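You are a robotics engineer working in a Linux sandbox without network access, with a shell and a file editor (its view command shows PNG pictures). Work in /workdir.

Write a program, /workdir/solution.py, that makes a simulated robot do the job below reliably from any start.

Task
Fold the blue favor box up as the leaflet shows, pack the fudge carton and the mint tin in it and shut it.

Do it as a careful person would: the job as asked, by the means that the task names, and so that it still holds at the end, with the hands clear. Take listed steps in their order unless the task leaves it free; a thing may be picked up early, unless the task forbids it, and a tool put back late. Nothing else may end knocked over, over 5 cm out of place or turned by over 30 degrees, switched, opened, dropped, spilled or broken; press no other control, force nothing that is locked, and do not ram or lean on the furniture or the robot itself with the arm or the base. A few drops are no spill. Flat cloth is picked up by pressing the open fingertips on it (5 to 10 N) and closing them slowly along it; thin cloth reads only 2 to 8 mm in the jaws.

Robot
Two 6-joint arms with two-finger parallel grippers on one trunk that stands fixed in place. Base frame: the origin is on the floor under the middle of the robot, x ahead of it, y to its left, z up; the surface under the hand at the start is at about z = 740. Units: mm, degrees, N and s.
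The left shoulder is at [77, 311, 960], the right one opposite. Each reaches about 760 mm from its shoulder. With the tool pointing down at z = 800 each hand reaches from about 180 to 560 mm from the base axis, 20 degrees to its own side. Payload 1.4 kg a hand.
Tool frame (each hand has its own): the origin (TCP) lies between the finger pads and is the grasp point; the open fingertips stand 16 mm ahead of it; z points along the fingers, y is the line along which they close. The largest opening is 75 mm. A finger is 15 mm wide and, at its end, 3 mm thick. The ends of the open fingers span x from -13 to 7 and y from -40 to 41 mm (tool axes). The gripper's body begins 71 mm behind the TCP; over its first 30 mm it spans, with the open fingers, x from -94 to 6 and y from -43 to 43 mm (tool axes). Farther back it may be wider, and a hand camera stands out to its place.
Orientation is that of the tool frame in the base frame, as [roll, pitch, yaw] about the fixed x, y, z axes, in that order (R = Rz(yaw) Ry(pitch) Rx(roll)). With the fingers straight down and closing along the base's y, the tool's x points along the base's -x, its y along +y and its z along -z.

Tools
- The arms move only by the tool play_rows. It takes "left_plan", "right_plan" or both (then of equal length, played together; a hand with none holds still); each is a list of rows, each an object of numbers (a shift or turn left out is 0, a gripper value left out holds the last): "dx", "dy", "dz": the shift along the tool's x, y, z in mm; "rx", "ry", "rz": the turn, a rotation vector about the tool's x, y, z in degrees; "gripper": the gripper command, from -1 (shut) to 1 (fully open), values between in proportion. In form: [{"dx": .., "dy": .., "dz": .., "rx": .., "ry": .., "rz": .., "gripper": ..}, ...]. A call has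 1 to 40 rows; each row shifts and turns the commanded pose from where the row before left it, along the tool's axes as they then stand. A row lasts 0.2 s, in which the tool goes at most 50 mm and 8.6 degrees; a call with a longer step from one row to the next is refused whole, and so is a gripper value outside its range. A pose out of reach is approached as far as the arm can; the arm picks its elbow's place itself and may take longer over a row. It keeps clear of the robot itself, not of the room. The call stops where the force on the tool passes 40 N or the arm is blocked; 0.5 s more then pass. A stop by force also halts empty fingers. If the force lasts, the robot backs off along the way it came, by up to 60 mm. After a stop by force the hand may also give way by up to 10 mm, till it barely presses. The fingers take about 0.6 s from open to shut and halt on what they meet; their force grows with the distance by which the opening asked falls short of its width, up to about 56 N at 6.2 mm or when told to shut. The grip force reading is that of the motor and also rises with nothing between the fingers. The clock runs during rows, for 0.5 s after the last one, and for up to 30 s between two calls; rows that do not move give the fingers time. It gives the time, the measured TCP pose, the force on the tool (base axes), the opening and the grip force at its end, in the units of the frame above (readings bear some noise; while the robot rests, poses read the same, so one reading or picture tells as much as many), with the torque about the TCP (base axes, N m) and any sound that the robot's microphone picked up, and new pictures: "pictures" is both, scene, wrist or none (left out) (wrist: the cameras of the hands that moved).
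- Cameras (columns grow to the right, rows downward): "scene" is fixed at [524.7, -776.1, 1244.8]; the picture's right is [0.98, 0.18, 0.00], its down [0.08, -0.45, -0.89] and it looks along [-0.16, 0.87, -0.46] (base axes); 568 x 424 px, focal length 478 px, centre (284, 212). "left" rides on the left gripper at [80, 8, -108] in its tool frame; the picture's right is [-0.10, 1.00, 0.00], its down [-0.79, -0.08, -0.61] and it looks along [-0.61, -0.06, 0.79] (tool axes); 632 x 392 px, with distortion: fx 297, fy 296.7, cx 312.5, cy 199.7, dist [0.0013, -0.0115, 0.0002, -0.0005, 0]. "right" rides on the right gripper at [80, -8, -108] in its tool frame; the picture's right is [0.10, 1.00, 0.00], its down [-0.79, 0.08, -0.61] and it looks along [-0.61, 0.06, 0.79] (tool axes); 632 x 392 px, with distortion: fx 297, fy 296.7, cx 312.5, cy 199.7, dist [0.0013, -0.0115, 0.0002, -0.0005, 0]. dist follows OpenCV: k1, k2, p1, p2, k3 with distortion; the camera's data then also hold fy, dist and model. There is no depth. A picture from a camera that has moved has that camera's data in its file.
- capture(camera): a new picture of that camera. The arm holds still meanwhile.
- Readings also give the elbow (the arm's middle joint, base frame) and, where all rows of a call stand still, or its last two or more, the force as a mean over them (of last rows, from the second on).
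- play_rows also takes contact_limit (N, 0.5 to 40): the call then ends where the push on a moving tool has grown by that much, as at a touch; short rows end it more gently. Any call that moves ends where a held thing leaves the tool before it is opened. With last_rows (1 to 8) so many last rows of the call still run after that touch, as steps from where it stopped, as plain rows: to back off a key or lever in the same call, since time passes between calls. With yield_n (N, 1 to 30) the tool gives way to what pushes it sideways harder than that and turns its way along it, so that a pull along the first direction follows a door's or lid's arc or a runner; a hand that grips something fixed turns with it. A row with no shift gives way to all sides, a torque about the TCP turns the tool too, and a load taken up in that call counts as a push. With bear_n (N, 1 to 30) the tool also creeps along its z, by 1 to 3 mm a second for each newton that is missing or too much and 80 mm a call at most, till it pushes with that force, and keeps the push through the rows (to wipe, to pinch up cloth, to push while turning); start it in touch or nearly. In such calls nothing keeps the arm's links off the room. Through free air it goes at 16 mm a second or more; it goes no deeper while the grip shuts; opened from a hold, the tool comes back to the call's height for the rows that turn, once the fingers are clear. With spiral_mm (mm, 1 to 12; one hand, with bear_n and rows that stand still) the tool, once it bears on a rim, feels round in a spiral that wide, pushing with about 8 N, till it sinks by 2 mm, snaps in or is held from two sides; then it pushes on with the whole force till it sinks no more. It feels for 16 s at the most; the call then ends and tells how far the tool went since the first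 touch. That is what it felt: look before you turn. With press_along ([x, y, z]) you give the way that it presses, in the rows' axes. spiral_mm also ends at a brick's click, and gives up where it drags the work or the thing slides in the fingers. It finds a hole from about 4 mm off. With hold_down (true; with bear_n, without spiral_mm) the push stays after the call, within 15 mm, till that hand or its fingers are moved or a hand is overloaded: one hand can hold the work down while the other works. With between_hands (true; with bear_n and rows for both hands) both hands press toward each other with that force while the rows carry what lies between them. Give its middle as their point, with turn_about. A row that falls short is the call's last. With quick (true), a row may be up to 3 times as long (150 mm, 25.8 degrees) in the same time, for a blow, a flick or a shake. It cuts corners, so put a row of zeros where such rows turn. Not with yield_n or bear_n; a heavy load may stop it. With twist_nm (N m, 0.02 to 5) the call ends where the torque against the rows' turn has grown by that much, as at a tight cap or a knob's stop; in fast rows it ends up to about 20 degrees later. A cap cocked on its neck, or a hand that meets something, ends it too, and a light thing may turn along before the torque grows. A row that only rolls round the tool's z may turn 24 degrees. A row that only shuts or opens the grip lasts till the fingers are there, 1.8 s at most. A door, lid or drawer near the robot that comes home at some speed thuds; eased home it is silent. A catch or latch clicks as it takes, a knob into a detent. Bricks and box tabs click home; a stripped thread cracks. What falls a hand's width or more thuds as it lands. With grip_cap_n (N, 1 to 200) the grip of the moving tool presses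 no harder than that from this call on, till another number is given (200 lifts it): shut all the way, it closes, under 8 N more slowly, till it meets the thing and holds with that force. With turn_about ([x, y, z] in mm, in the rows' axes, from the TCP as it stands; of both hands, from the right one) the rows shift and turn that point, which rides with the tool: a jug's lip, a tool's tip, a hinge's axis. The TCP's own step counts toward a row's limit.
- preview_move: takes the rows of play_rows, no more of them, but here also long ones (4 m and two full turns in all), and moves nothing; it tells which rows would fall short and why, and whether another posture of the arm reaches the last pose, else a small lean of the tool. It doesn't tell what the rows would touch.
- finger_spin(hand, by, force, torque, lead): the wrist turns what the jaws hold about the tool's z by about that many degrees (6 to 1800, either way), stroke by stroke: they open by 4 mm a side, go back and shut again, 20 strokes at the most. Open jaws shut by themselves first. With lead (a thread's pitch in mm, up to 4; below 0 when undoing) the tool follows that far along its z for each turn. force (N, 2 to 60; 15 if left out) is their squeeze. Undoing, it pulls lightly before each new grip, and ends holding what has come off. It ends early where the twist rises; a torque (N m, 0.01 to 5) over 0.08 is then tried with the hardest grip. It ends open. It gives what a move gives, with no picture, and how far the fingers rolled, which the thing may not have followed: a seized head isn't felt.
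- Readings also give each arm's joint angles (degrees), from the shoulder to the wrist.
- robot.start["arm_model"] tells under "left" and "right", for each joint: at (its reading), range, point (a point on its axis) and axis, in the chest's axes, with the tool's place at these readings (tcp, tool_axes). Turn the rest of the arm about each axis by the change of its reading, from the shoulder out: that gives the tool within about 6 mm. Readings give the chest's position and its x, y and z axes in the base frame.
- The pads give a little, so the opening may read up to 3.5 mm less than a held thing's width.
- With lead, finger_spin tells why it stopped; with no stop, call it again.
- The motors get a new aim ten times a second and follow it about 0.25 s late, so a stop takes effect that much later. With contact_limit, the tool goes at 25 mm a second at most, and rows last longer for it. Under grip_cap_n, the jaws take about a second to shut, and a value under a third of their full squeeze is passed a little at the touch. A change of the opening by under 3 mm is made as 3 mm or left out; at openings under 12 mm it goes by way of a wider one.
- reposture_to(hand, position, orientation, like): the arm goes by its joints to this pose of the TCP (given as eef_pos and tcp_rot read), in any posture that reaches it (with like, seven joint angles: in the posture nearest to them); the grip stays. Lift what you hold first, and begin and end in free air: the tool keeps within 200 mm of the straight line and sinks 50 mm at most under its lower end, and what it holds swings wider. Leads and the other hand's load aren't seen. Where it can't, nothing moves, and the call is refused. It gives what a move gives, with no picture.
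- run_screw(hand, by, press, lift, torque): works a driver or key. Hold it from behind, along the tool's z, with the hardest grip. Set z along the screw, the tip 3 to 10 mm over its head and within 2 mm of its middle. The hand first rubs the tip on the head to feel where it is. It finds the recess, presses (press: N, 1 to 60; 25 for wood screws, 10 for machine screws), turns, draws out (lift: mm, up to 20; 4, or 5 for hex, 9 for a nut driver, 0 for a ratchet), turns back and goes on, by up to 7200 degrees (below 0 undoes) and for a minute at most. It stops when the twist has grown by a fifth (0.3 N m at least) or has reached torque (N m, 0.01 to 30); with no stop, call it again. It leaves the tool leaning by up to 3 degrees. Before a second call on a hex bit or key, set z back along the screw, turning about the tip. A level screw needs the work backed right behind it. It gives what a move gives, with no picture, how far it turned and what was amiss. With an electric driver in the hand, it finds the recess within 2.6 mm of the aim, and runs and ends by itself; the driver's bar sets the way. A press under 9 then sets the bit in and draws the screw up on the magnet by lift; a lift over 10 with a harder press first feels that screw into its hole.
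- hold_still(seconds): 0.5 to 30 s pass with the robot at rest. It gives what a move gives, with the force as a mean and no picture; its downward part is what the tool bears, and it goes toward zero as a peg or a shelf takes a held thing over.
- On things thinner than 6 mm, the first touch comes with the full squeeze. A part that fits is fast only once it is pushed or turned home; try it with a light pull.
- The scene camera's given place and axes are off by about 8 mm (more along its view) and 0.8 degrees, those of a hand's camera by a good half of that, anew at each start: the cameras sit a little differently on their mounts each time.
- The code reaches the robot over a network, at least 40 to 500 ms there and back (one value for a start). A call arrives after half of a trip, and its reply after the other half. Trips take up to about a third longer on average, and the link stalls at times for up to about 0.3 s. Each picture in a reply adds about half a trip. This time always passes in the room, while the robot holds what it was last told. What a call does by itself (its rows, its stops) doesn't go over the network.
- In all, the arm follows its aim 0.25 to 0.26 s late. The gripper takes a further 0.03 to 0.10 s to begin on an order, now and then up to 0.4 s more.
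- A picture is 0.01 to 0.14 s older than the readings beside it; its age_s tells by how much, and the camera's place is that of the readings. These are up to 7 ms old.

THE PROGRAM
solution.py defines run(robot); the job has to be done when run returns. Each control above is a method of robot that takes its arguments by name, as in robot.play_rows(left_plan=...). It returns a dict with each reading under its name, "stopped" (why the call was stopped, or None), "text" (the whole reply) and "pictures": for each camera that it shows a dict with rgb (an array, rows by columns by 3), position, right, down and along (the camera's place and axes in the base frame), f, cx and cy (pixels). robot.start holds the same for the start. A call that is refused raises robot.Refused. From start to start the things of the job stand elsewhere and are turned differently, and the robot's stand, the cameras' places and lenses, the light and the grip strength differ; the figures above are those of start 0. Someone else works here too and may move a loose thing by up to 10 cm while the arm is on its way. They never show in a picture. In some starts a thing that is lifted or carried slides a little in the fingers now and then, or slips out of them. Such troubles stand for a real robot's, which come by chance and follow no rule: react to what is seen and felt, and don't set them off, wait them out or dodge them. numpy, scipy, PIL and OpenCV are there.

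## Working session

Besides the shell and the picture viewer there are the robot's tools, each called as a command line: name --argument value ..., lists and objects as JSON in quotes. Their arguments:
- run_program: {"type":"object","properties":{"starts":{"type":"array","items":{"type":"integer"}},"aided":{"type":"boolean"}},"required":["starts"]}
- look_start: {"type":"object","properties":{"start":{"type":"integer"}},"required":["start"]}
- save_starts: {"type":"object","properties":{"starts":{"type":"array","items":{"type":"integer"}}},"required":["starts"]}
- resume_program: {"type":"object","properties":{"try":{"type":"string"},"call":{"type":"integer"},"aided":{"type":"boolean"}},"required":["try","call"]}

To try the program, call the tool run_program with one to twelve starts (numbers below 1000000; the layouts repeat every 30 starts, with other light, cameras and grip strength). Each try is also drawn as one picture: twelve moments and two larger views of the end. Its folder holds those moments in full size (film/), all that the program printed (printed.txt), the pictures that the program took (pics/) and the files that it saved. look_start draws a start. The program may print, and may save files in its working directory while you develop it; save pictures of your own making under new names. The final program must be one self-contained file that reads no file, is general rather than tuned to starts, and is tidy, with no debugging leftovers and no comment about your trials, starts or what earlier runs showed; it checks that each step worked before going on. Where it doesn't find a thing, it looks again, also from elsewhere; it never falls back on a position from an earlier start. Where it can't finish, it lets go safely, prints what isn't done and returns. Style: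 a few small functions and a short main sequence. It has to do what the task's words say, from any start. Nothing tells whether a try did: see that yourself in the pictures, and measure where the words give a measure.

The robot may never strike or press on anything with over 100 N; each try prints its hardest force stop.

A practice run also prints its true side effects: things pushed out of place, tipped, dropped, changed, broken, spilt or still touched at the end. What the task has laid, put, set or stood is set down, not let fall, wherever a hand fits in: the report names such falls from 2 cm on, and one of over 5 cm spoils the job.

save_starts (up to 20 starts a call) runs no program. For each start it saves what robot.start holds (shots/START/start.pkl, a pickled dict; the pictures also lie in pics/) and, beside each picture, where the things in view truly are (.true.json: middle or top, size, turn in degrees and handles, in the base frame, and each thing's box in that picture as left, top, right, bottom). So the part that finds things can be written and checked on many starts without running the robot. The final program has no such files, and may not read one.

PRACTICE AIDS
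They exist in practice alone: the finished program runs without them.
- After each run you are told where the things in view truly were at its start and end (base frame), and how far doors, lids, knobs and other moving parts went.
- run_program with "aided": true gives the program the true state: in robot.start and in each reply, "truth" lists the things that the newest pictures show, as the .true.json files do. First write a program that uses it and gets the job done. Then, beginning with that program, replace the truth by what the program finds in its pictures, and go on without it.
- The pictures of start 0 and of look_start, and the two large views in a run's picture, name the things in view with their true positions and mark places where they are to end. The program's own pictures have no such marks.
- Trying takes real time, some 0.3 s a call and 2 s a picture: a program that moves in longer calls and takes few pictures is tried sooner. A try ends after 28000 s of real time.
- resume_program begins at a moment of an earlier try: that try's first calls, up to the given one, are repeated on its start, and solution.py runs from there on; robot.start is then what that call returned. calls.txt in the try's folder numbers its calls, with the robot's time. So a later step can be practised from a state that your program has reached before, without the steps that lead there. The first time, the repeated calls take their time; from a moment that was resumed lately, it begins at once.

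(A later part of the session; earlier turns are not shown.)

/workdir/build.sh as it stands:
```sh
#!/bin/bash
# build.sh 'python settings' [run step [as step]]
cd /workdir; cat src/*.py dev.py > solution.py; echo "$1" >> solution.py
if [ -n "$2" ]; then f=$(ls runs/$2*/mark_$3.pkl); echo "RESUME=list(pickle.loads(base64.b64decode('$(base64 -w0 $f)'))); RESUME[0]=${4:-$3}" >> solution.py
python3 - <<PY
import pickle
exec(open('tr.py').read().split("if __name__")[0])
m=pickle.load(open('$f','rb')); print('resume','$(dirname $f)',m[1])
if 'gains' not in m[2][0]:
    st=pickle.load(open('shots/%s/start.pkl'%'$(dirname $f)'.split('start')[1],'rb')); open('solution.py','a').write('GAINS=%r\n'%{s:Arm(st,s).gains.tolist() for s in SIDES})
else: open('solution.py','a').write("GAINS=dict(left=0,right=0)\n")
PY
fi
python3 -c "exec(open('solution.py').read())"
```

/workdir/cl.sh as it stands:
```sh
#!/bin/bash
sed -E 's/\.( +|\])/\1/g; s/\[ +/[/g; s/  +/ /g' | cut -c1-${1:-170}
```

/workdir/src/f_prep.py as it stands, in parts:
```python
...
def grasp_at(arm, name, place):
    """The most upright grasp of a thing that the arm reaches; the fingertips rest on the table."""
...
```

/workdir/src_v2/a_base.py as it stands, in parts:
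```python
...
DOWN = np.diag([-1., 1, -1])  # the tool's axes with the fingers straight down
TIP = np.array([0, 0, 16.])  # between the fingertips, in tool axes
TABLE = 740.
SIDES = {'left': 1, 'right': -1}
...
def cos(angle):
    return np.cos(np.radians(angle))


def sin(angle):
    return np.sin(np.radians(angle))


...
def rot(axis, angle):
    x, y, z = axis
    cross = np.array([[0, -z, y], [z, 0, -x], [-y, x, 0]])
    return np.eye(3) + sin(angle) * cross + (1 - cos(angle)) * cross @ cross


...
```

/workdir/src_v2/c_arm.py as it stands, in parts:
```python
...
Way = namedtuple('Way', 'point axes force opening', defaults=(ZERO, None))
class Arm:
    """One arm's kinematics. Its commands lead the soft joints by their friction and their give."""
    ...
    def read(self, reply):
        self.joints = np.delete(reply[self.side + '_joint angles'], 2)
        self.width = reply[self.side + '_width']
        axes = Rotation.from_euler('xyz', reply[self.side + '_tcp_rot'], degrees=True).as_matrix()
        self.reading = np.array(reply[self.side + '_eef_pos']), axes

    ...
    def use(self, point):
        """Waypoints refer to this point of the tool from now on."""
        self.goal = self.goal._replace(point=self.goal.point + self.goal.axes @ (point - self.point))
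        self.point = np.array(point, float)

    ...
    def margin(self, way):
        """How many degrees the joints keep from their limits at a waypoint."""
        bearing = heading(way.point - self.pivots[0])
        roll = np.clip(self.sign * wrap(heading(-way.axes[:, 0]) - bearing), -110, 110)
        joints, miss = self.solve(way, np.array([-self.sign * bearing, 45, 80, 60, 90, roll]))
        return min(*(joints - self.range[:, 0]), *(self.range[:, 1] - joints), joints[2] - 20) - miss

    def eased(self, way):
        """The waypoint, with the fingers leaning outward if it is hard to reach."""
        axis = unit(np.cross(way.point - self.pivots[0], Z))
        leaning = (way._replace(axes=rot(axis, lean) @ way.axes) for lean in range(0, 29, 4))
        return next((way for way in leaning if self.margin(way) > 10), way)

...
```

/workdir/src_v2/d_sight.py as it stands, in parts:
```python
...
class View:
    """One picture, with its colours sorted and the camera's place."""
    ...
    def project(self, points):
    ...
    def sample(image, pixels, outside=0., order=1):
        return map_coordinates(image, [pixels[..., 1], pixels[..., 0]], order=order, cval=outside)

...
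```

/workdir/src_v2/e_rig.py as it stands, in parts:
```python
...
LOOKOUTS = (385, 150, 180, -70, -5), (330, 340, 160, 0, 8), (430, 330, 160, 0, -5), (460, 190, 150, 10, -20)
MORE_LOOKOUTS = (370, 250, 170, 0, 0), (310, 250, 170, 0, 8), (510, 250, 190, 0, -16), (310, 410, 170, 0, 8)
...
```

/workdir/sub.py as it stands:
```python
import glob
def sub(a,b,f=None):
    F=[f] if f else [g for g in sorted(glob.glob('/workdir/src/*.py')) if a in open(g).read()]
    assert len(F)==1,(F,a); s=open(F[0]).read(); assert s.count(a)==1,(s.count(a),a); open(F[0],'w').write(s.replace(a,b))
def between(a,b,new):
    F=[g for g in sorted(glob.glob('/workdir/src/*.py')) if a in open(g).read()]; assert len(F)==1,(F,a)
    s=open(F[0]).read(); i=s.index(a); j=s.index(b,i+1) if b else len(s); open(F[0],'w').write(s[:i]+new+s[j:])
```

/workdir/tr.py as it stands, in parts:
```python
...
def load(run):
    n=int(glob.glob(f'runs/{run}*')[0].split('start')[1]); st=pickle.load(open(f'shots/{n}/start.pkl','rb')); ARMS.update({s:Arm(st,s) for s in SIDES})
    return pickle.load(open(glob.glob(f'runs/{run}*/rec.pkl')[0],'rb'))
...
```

View /tmp/m.png

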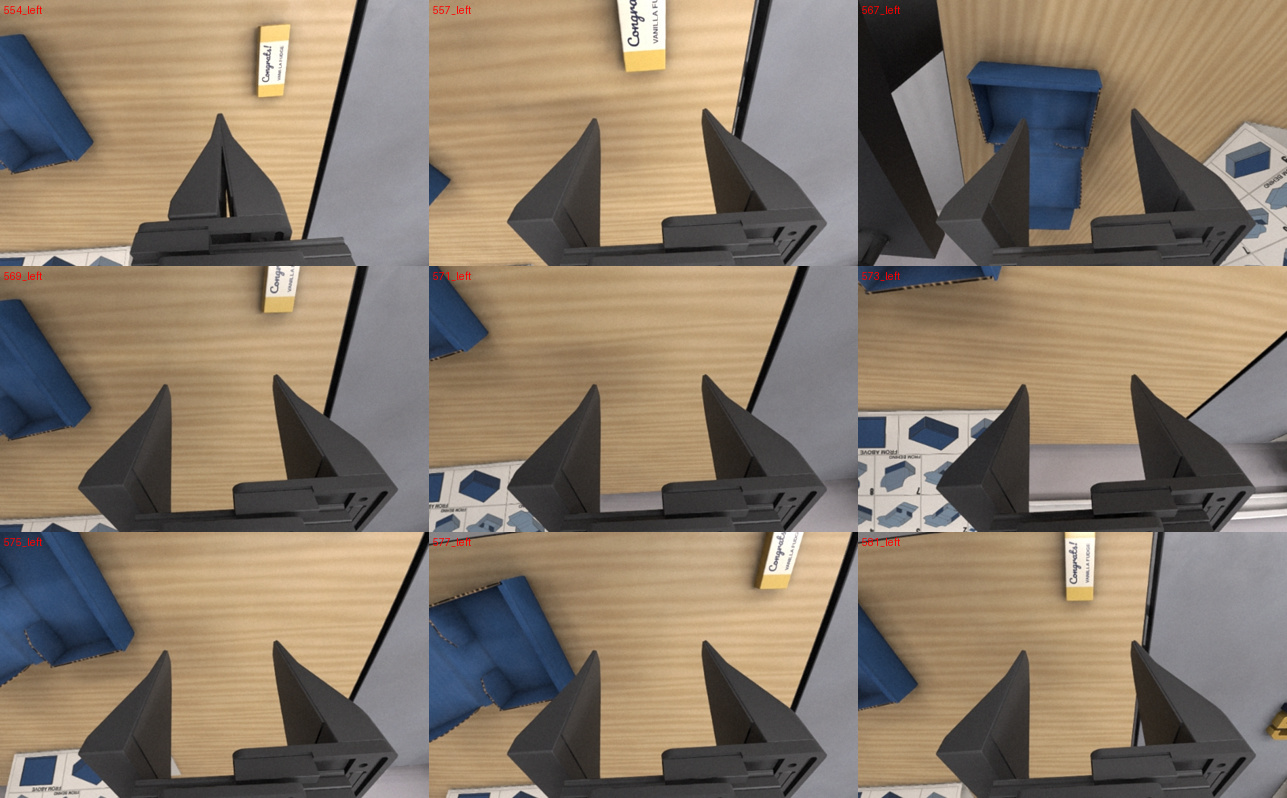

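```bash
cd /workdir && cat > cover.py <<'E'
import pickle,sys,glob
exec(''.join(open(f).read() for f in sorted(glob.glob('src/[a-e]*.py'))))
st=pickle.load(open('shots/0/start.pkl','rb')); arms={s:Arm(st,s) for s in SIDES}
from PIL import Image
V={s:View(st['pictures'][s],arms[s]) for s in SIDES}
ims=[np.array(Image.open(f'runs/127_start200/pics/{n}_left.png').convert('RGB')).astype(int) for n in (571,573,575,581,557)]
mask=np.uint8(np.max([i.max(2) for i in ims],0)<115); mask=cv2.dilate(cv2.morphologyEx(mask,cv2.MORPH_OPEN,np.ones((3,3))),np.ones((9,9))).astype(float)
M={'left':mask,'right':mask}
xs,ys=np.arange(170,721,20),np.arange(-620,621,20)
G=np.stack(np.meshgrid(xs,ys,[758],indexing='ij'),-1)[:,:,0].astype(float)
ring=np.array([[0,0,0]]+[[r*cos(a),r*sin(a),0] for a in range(0,360,20) for r in (20,42)])
def vis(lk):
    x,y,z,sw,p=lk; out=[]
    for s,a in arms.items():
        a.use(TIP); w=a.eased(Way(np.array([x,a.sign*y,TABLE+z]),rot(Z,a.sign*sw)@rot(Y,p)@DOWN)); v=V[s]
        v.eye=w.point-w.axes@TIP+w.axes@v.mount[0]; v.axes=w.axes@v.mount[1]
        px=v.project(G[:,:,None]+ring)
        out.append((View.sample(M[s],px,1).max(2)<.5)&(np.linalg.norm(G-v.eye,axis=2)<470))
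    return out[0]*1+out[1], arms['left'].margin(arms['left'].eased(Way(np.array([x,y,TABLE+z]),rot(Z,sw)@rot(Y,p)@DOWN)))
def show(L):
    R=[vis(l) for l in L]; C=sum(r[0] for r in R); print([round(r[1]) for r in R])
    print('    '+''.join('|' if y%100==0 else ' ' for y in ys[::-1]))
    for x,row in list(zip(xs,C))[::-1]: print(x,''.join('.' if c==0 else str(min(c,9)) for c in row[::-1]))
if __name__=='__main__': show(LOOKOUTS+MORE_LOOKOUTS if len(sys.argv)<2 else LOOKOUTS+eval(sys.argv[1]))
E
python3 cover.py
```

```text
[21, 18, 25, 42, 21, 17, 25, 16]
     |    |    |    |    |    |    |    |    |    |    |    |    | 
710 .......111.111113322221..11.1111....1112223321111..11111.......
690 ......1111..11112322221.1112222111111121223322111.1111111......
670 .....111111.11112433221111123333322111122234322211122111111....
650 ....11111111111333333341113333454322212333343222212222111121...
630 .1..1111222122224333343222333444543211244334322332222221122111.
610 111..1122222233243333542222554444442223444343223322322222211111
590 1111.1222222332343334533324355444532222444443223423322343111111
570 11111.22222445334334453344333554543222344444434442332234311111.
550 .1111211222235446444433444333444533433355445444553221233221122.
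530 .111222.2222343343333234433333535344534453343344422222323222211
510 ..1122222222343343333233322223233433433343333334432323233322211
490 1..132223222433344334233333243122343433433333334433432333332112
470 11.123222333432213333112344545333332332222222222334423333432122
450 111.23322333322213333113355455555423332223332222333333334331221
430 .11121221223222223333123466445656642332223332332433332233211221
410 111112222222222212223335565467556554432223321122222322232212211
390 111112222322222212233233555666653444443212222122223332332122211
370 112211232333322212333333556564454343444322222122233333322122211
350 112211222223211112234333454433323343344333321.11133332222222111
330 111222123333332133333332433323222223233223221222233333332222111
310 111222233333333333333333333221222112332333333323333333332221111
290 111111122222223333333333232222121112332333333333322222211111111
270 ...........111111112222123222222212223232222211111111..........
250 ....................111..1112221333111..111....................
230 ..........................11111222222..........................
210 ..........................11112222222..........................
190 ..........................11222222222..........................
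170 ..........................12222222221..........................
```

```bash
cd /workdir && cat > cover2.py <<'E'
exec(open('cover.py').read().split("if __name__")[0])
base=sum(vis(l)[0] for l in LOOKOUTS)
cands=[(x,y,z,sw,p) for x in (270,310,370,430,510) for y in (180,250,330,410,470) for z in (170,200) for sw in (0,-40,-70,40) for p in (-16,0,10,20)]
R={}
for c in cands:
    a=arms['left']; a.use(TIP)
    if a.margin(Way(np.array([c[0],c[1],TABLE+c[2]]),rot(Z,c[3])@rot(Y,c[4])@DOWN))>12: R[c]=vis(c)[0]
need=(np.hypot(G[...,0]-60,np.abs(G[...,1])-300)<640)&(G[...,0]>=190)&(np.abs(G[...,1])<=580)&(G[...,0]<=690)
L=[]
def score(C): return (need*(np.minimum(C,1)*3+np.minimum(C,2))).sum()
for k in range(4): L.append(max(R,key=lambda c:score(base+sum(R[l] for l in L)+R[c])))
for it in range(2):
  for k in range(4):
    rest=base+sum(R[l] for i,l in enumerate(L) if i!=k); L[k]=max(R,key=lambda c:score(rest+R[c]))
print(L); show(LOOKOUTS+tuple(L))
E
time python3 cover2.py
```

```text
[(270, 330, 170, 40, 0), (270, 330, 170, 0, 10), (370, 470, 200, -70, 10), (370, 410, 170, -70, -16)]
[21, 18, 25, 42, 25, 17, 17, 22]
     |    |    |    |    |    |    |    |    |    |    |    |    | 
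710 ...........111112211111..11...11....1111112211111..............
690 .......111..22211211111.111111111111112111221111211..11........
670 ......11111122222211111111112221222111121122112221222111..1....
650 .....11111.1222222111121112222232222211211121222223322111111...
630 .1..1111222122223111122111222222322211122112222332333221122111.
610 112111122322222231111221111432222221111222122223323332222222111
590 112211222222222321111222213233222321111222112223422333233222211
570 11122122222334322222232233222332332111222211234542223323322211.
550 .1122222212234433212223443222332322322333112234542234333222222.
530 .11222222122343342132244422222323233423332122345422333432223211
510 ..1122321122343443332355422222121333434332112345432333333222211
490 1..123322112555454344455433221.11233434432223445433432333332211
470 11.133322213555544444334334423111122333432212344334422233333221
450 111133332222555543444434444333322113334434444544323322333342221
430 111122222223355543444434544334323322334434444555323321232222221
410 12111322222224443233343554344422333322443442334433322222232221.
390 .1221232222224443233212243444431122222322333334433322222332221.
370 .1222223222244332221122234444221212223332333234444322223332221.
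350 .122222222223433421122213333211111322221222223454443223332221..
330 ..12223222322444432221223333211.11133221111113444323223332221..
310 ..1222332222244443221122233221...1123321111223444322233332211..
290 ..1111222111234444212222232221...112332211111344432212222112111
270 ...111122222233332222211232221111.2223221...1233332222222222111
250 ...111122233323222222222122211112232221111112222332223332222111
230 111111122222333322222222212211122223311111222222222322221111111
210 1111111222221122211111222121112222223111121111111.1222221111111
190 111111112221112222211111..11222222222..111111111111122211111111
170 111111112211111222221111..12222222221..11111111121111221111111.
real	0m8.575s
user	0m8.688s
sys	0m0.084s
```

```bash
cd /workdir && python3 cover.py "((370,250,170,0,0),(310,250,170,0,8),(510,250,190,0,-16),(270,330,170,0,10),(270,330,170,40,0),(370,410,170,-70,-16))"; python3 - <<'E'
import pickle,glob
exec(''.join(open(f).read() for f in sorted(glob.glob('src/[a-f]*.py'))))
st=pickle.load(open('shots/0/start.pkl','rb')); a=Arm(st,'left')
for x in range(170,340,20):
    row=''
    for y in range(0,601,30):
        n=0
        for yaw in range(0,180,30):
            try: w=grasp_at(a,'fudge carton',np.array([x,y,yaw])); n+=1
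            except Failed: pass
        row+=str(n)
    print(x,row)
E
grep -h "find " runs/1[01]*/log.txt runs/12*/log.txt | grep -v " 0 \[0" | sed -E 's/[][]/ /g; s/\. / /g' | awk '$6>3{print $3, $7, $8}' | awk '$2<300' | sort -k2 -n | uniq | head -12
```

```text
[21, 18, 25, 42, 21, 17, 25, 17, 25, 22]
     |    |    |    |    |    |    |    |    |    |    |    |    | 
710 .......111.111113322221..11.1111....1112223321111..11111.......
690 ......1111..22212322221.111222211111112122332211212111111......
670 .....111111122223433221111123333322111122234323322222111111....
650 ....11111112222444333341113333454322212333343333323322111121...
630 .1..1111223233335333343222333444543211244334433443333221122111.
610 111..1122333333353333542222554444442223444354334433332222211111
590 1111.1222333333443334533324355444532222444444334533333343111111
570 11111.22233445434445563344333554543222344444445653333334311111.
550 .1111211112235546545544554333444533433466445445653233333221122.
530 .11122212122343354344345533333535344535564343345422343433222211
510 ..1122332122343454444455422223233433434454333345432444344322211
490 1..133333212555455456455433243122343434544444445433543444432211
470 11.134333323554435555334334545333332333443333344335534444433221
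450 111134433333444434555334445455555423334445554444334444444342221
430 111132332223244444555334555446656642334445554554434443343222221
410 12111333322224443344444665457855655432444553334433333333232221.
390 .1221233332224443344423354577775344333433444434433433333322221.
370 .1222124333344443443333345667555534334443444334444433333322221.
350 .122222222233433432343324555444344533332333322343443223332221..
330 ..12222222333544543332324444343233343221122224555433223322221..
310 ..12222322233555543322333443322222234422222334555433233322211..
290 ..1111122112345555323333343332121223443322222455543322211112111
270 ...111111112233332233322343332222133343321112233332221112222111
250 ...111111122223222222222122222213342221111112222332222222222111
230 111111111111222222222222212211122223311111222222222211111111111
210 111111111111..11111111222121112222223111121111111..111111111111
190 11111111111...1111111111..11222222222..1111111111...11111111111
170 1111111111.....111111111..12222222221..1111111111....111111111.
170 666666666656666666666
190 666666666666666666666
210 666666666666666666666
230 666666666666666666666
250 666666666666666666666
270 666666666666666666666
290 666666666666666666666
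310 666666666666666666666
330 666666666666666666666
find 0 t
mint 271 -228
fudge 274 235
mint 274 -228
mint 276 -306
mint 278 -278
mint 280 -234
mint 280 -279
mint 280 -306
mint 281 -234
mint 282 -232
mint 282 -233
```

```bash
cd /workdir && python3 - <<'E'
exec(open('sub.py').read())
between('MORE_LOOKOUTS = ','\n\n\nclass Rig','''MORE_LOOKOUTS = ((370, 250, 170, 0, 0), (270, 330, 170, 0, 10), (310, 250, 170, 0, 8), (510, 250, 190, 0, -16),
                 (270, 330, 170, 40, 0), (370, 410, 170, -70, -16))''')
E
for d in runs/11[67]_* runs/120_* runs/127_*; do echo "$(basename $d) $(awk '/^== /{s=$2} /TROUBLE/{ t=($0~/nip:/)?"N":($0~/reach_under/)?"R":"x"; printf "%s%s ",s,t}' $d/log.txt)"; done | awk 'NF>1'; ./build.sh "VERB=2; WATCH=('lift','meet','nip'); STOP=5; TRIES=4" 127_start209 4
```

```text
116_start35 8N 11x 13N 
117_start38 8N 
117_start39 13x 
117_start43 4N 5N 11N 13N 
117_start59 4N 11N 13N 
120_start40 13N 
120_start49 5N 16x 
127_start200 15x 15x 15x 15x 15x 15x 15x 15x 15x 15x 
127_start209 4N 5N 8N 12N 13N 
127_start229 4N 4N 4R 13N 
resume runs/127_start209 60
```

resume_program --try "runs/127_start209" --call 60 --aided true

```text
start 209: the program ran to its end; ended at 573 s after 158 calls; force stops 0; side effects: none; picture: runs/128_start209/film.png
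truly, at the start (base frame, mm): blue favor box middle [418.0, 151.0, 741.0], turned -99.0 degrees; fudge carton middle [553.0, 345.0, 749.0], turned 145.0 degrees; blue favor box inside top [420.0, 150.0, 743.0], turned -99.0 degrees; mint tin middle [524.0, -52.0, 749.0], turned -172.0 degrees; blue favor box left front ear middle [349.0, 275.0, 741.0], turned to -0.0 degrees (shut 90.0, open 0.0); blue favor box left side middle [435.0, 262.0, 741.0], turned to -0.0 degrees (shut 90.0, open 0.0); blue favor box inner wall middle [275.0, 172.0, 741.0], turned to -0.0 degrees (shut 90.0, open 0.0)
truly, at the end (base frame, mm): blue favor box middle [444.0, 4.0, 741.0], turned 92.0 degrees; fudge carton middle [324.0, 414.0, 749.0], turned -179.0 degrees; blue favor box inside top [443.0, 4.0, 743.0], turned 92.0 degrees; mint tin middle [332.0, -414.0, 749.0], turned 159.0 degrees; blue favor box left back ear middle [361.0, -94.0, 767.0], turned to -16.0 degrees (shut 90.0, open 0.0); blue favor box left side middle [447.0, -83.0, 767.0], turned to 88.2 degrees (shut 90.0, open 0.0); blue favor box back wall middle [357.0, 2.0, 742.0], turned to 0.1 degrees (shut 90.0, open 0.0); blue favor box right back ear middle [361.0, 104.0, 768.0], turned to -37.2 degrees (shut 90.0, open 0.0); blue favor box left lid wing middle [275.0, -101.0, 742.0], turned to 0.2 degrees (shut 90.0, open 0.0); blue favor box lid middle [275.0, -1.0, 742.0], turned to -0.1 degrees (shut 90.0, open 0.0); blue favor box left front ear middle [533.0, -89.0, 767.0], turned to -16.0 degrees (shut 90.0, open 0.0); blue favor box right side middle [442.0, 89.0, 767.0], turned to 93.8 degrees (shut 90.0, open 0.0); blue favor box front wall middle [532.0, 6.0, 742.0], turned to 0.0 degrees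 (shut 90.0, open 0.0); blue favor box right front ear middle [524.0, 108.0, 768.0], turned to -35.4 degrees (shut 90.0, open 0.0); blue favor box right lid wing middle [269.0, 100.0, 742.0], turned to 0.4 degrees (shut 90.0, open 0.0); blue favor box wall top middle [560.0, 7.0, 742.0], turned to 0.2 degrees (shut 90.0, open 0.0)
truly, parts that move: blue favor box left front ear turns from 90 (shut) to 0 (open) degrees: -0 at the start, -33.3 to 0.2 on the way, -16 at the end; blue favor box left side turns from 90 (shut) to 0 (open) degrees: -0 at the start, -0 to 148 on the way, 88.2 at the end; blue favor box inner wall turns from 90 (shut) to 0 (open) degrees: -0 at the start, -0 to 0.1 on the way, 0 at the end; blue favor box front wall turns from 90 (shut) to 0 (open) degrees: -0 at the start, -0.1 to 0.1 on the way, 0 at the end; blue favor box wall top turns from 90 (shut) to 0 (open) degrees: -0 at the start, -0 to 0.2 on the way, 0.2 at the end; blue favor box right side turns from 90 (shut) to 0 (open) degrees: -0 at the start, -0 to 157.6 on the way, 93.8 at the end; blue favor box right front ear turns from 90 (shut) to 0 (open) degrees: -0 at the start, -64 to 0.2 on the way, -35.4 at the end; blue favor box back wall turns from 90 (shut) to 0 (open) degrees: -0 at the start, -0 to 0.1 on the way, 0.1 at the end
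Trouble while trying to fold the left side: the panel slipped off the finger
```

```bash
cd /workdir && cat runs/128_start209/log.txt | ./cl.sh 130 | head -90
```

```text
== 4 fold the left side call 60 t 0
 #62 step lr ok 0.94 [422 148 171] err [4 -3 0] ls=-0/-0 1s
 #65 drag l ok 0.83 [423 149 171] err [5 -2 0] 0s
 #70 bring lr ok 0.95 [367 35 172] err [4 -1 -0] 1s
 #72 drag lr ok 0.95 [367 34 172] err [4 -2 -0] 1s
 #76 bring lr ok 0.94 [346 40 141] err [4 -2 -0] 1s
 #78 drag lr ok 0.85 [346 39 141] err [4 -3 -0] 1s
 #83 bring lr ok 0.91 [352 54 116] err [3 -2 -0] 1s
 #85 drag lr ok 0.88 [352 54 116] err [3 -2 0] 1s
 #90 bring lr ok 0.90 [364 58 95] err [3 -2 1] 1s
 #92 drag lr ok 0.83 [364 58 94] err [3 -2 0] 1s
 #97 bring lr ok 0.87 [382 51 73] err [3 -1 -0] 1s
 #99 drag lr ok 0.91 [382 50 73] err [3 -2 -0] 1s
 #104 bring lr ok 0.90 [392 34 51] err [2 -1 -0] 1s
 #106 drag lr ok 0.91 [392 33 51] err [2 -2 -0] 1s
 #111 bring lr ok 0.93 [411 11 21] err [2 -3 0] 1s
 #113 drag lr ok 0.93 [412 11 21] err [3 -3 0] 1s
 #117 bring lr ok 0.94 [440 1 11] err [0 -3 0] 1s
 #119 drag lr ok 0.93 [443 1 11] err [3 -3 0] 1s
 #123 bring lr ok 0.94 [445 1 1] err [0 -3 0] 1s
 #125 hold lr ok 0.92 [446 1 1] err [1 -3 0] 1s
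 128 meet:4 r[1 -64 29] d[1 2 -1] w56 F[1 1 2] 
 #129 meet r ok 0.87 [448 0 1] err [3 -4 0] 0s
 130 meet:5 r[-0 -66 -2] d[-0 -0 -2] w56 F[2 0 11] 
 131 meet:11 r[-2 -46 -1] d[-2 4 1] w56 F[-8 -10 6] 
 132 lift:16 r[-2 -45 8] d[-2 -1 -2] w57 F[-9 -12 1] ls=10 
 133 lift:16 r[-2 -44 13] d[-2 -4 -9] w57 F[-10 -13 -1] ls=16 BOX[0 0 0 1]
 134 lift:16 r[3 11 27] d[3 44 -5] w56 F[-9 -4 0] ls=2 
 TROUBLE #134 the panel slipped off the finger ['step:1322', 'fold_side:1035', 'crease:1026', 'nip:982', 'lift:976']
 #142 step lr ok 0.93 [446 2 1] err [2 -2 -1] ls=1/2 2s
 #144 hold lr ok 0.92 [446 1 1] err [2 -3 -1] 1s
 147 meet:4 r[3 -60 27] d[3 7 -3] w56 F[2 -0 2] BOX[-1 0 0 0]
 #148 meet r ok 0.87 [447 1 1] err [3 -3 -1] 0s
 149 meet:5 r[0 -64 -2] d[0 2 -2] w56 F[2 0 10] 
 150 meet:11 r[-1 -45 -1] d[-1 4 1] w57 F[-7 -10 8] 
 151 lift:16 r[-1 -44 9] d[-1 -0 -2] w57 F[-8 -12 1] ls=14 
 152 lift:16 r[-1 -42 15] d[-1 -4 -6] w57 F[-9 -14 0] ls=21 
 153 lift:16 r[-1 -37 26] d[-1 -5 -5] w57 F[-9 -13 3] ls=35 
 155 nip:6 r[1 -72 30] d[1 -0 -5] w56 F[9 3 -1] ls=16 
 156 meet:4 r[0 -63 30] d[0 2 0] w56 F[-1 -1 3] 
 #157 meet r ok 0.76 [448 1 1] err [4 -3 -1] 0s
 158 meet:5 r[0 -65 -3] d[0 0 -3] w56 F[2 -1 12] 
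 159 meet:11 r[-1 -46 -2] d[-1 2 1] w57 F[-3 -8 7] 
 160 lift:16 r[-1 -41 10] d[-1 0 1] w57 F[-8 -11 2] ls=30 
 161 lift:16 r[-1 -39 15] d[-1 -5 -4] w57 F[0 -6 -3] ls=35 
 162 lift:16 r[-1 -31 25] d[-1 -5 -3] w56 F[0 -5 -2] ls=51 
 163 lift:16 r[-1 -20 32] d[-1 -5 -2] w56 F[-8 -8 2] ls=66 
 164 lift:16 r[-1 -11 36] d[-1 -1 0] w56 F[-10 -8 -0] ls=77 
 #179 step lr ok 0.87 [446 2 1] err [2 -2 -1] ls=87/88 1s
== 5 fold the right side call 179 t 479
 #181 step lr ok 0.82 [446 1 1] err [2 -3 -1] rs=-0/0 1s
 #183 hold rl ok 0.91 [446 1 1] err [2 -3 -1] 1s
 186 meet:4 l[-1 -64 32] d[-1 2 2] w56 F[1 -0 2] ls=88 lfe=-16 lbe=-16 
 #187 meet l ok 0.85 [447 3 2] err [3 -1 -0] 0s
 188 meet:5 l[0 -70 -2] d[0 -4 -2] w55 F[3 1 10] 
 189 meet:11 l[-2 -47 -1] d[-2 2 1] w56 F[-6 -10 4] 
 190 lift:16 l[-2 -46 7] d[-2 -0 -3] w56 F[-7 -12 -0] rs=9 
 191 lift:16 l[-0 -30 23] d[-0 11 1] w56 F[-8 -6 1] rs=7 
 193 nip:6 l[1 -78 32] d[1 -6 -3] w56 F[7 3 -2] 
 194 meet:4 l[1 -70 28] d[1 -5 -2] w56 F[-2 -1 1] 
 #195 meet l ok 0.78 [446 2 2] err [2 -2 -0] 0s
 196 meet:5 l[-0 -71 -3] d[-0 -6 -3] w56 F[-4 -4 11] 
 197 meet:11 l[-1 -49 -2] d[-1 -1 1] w56 F[-5 -9 6] 
 198 lift:16 l[-1 -47 8] d[-1 -3 -2] w56 F[-6 -11 1] rs=17 
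 199 lift:16 l[-1 -45 16] d[-1 -6 -5] w56 F[-1 -7 -4] rs=26 
 200 lift:16 l[-1 -39 25] d[-1 -8 -5] w56 F[-1 -6 -3] rs=39 
 201 lift:16 l[-1 -26 38] d[-1 -4 1] w56 F[-9 -8 -0] rs=61 
 202 lift:16 l[1 -21 44] d[1 -5 2] w56 F[-9 -8 -0] rs=67 
 #218 step lr ok 0.74 [446 1 1] err [2 -3 -1] rs=92/94 rfe=-16/-35 rbe=-13/-37 1s
END call 218 t 572.7 pics 31
```

```bash
cd /workdir && ./build.sh "VERB=2; WATCH=('pick','set_down','draw_near')"
```

```text
(no output)
```

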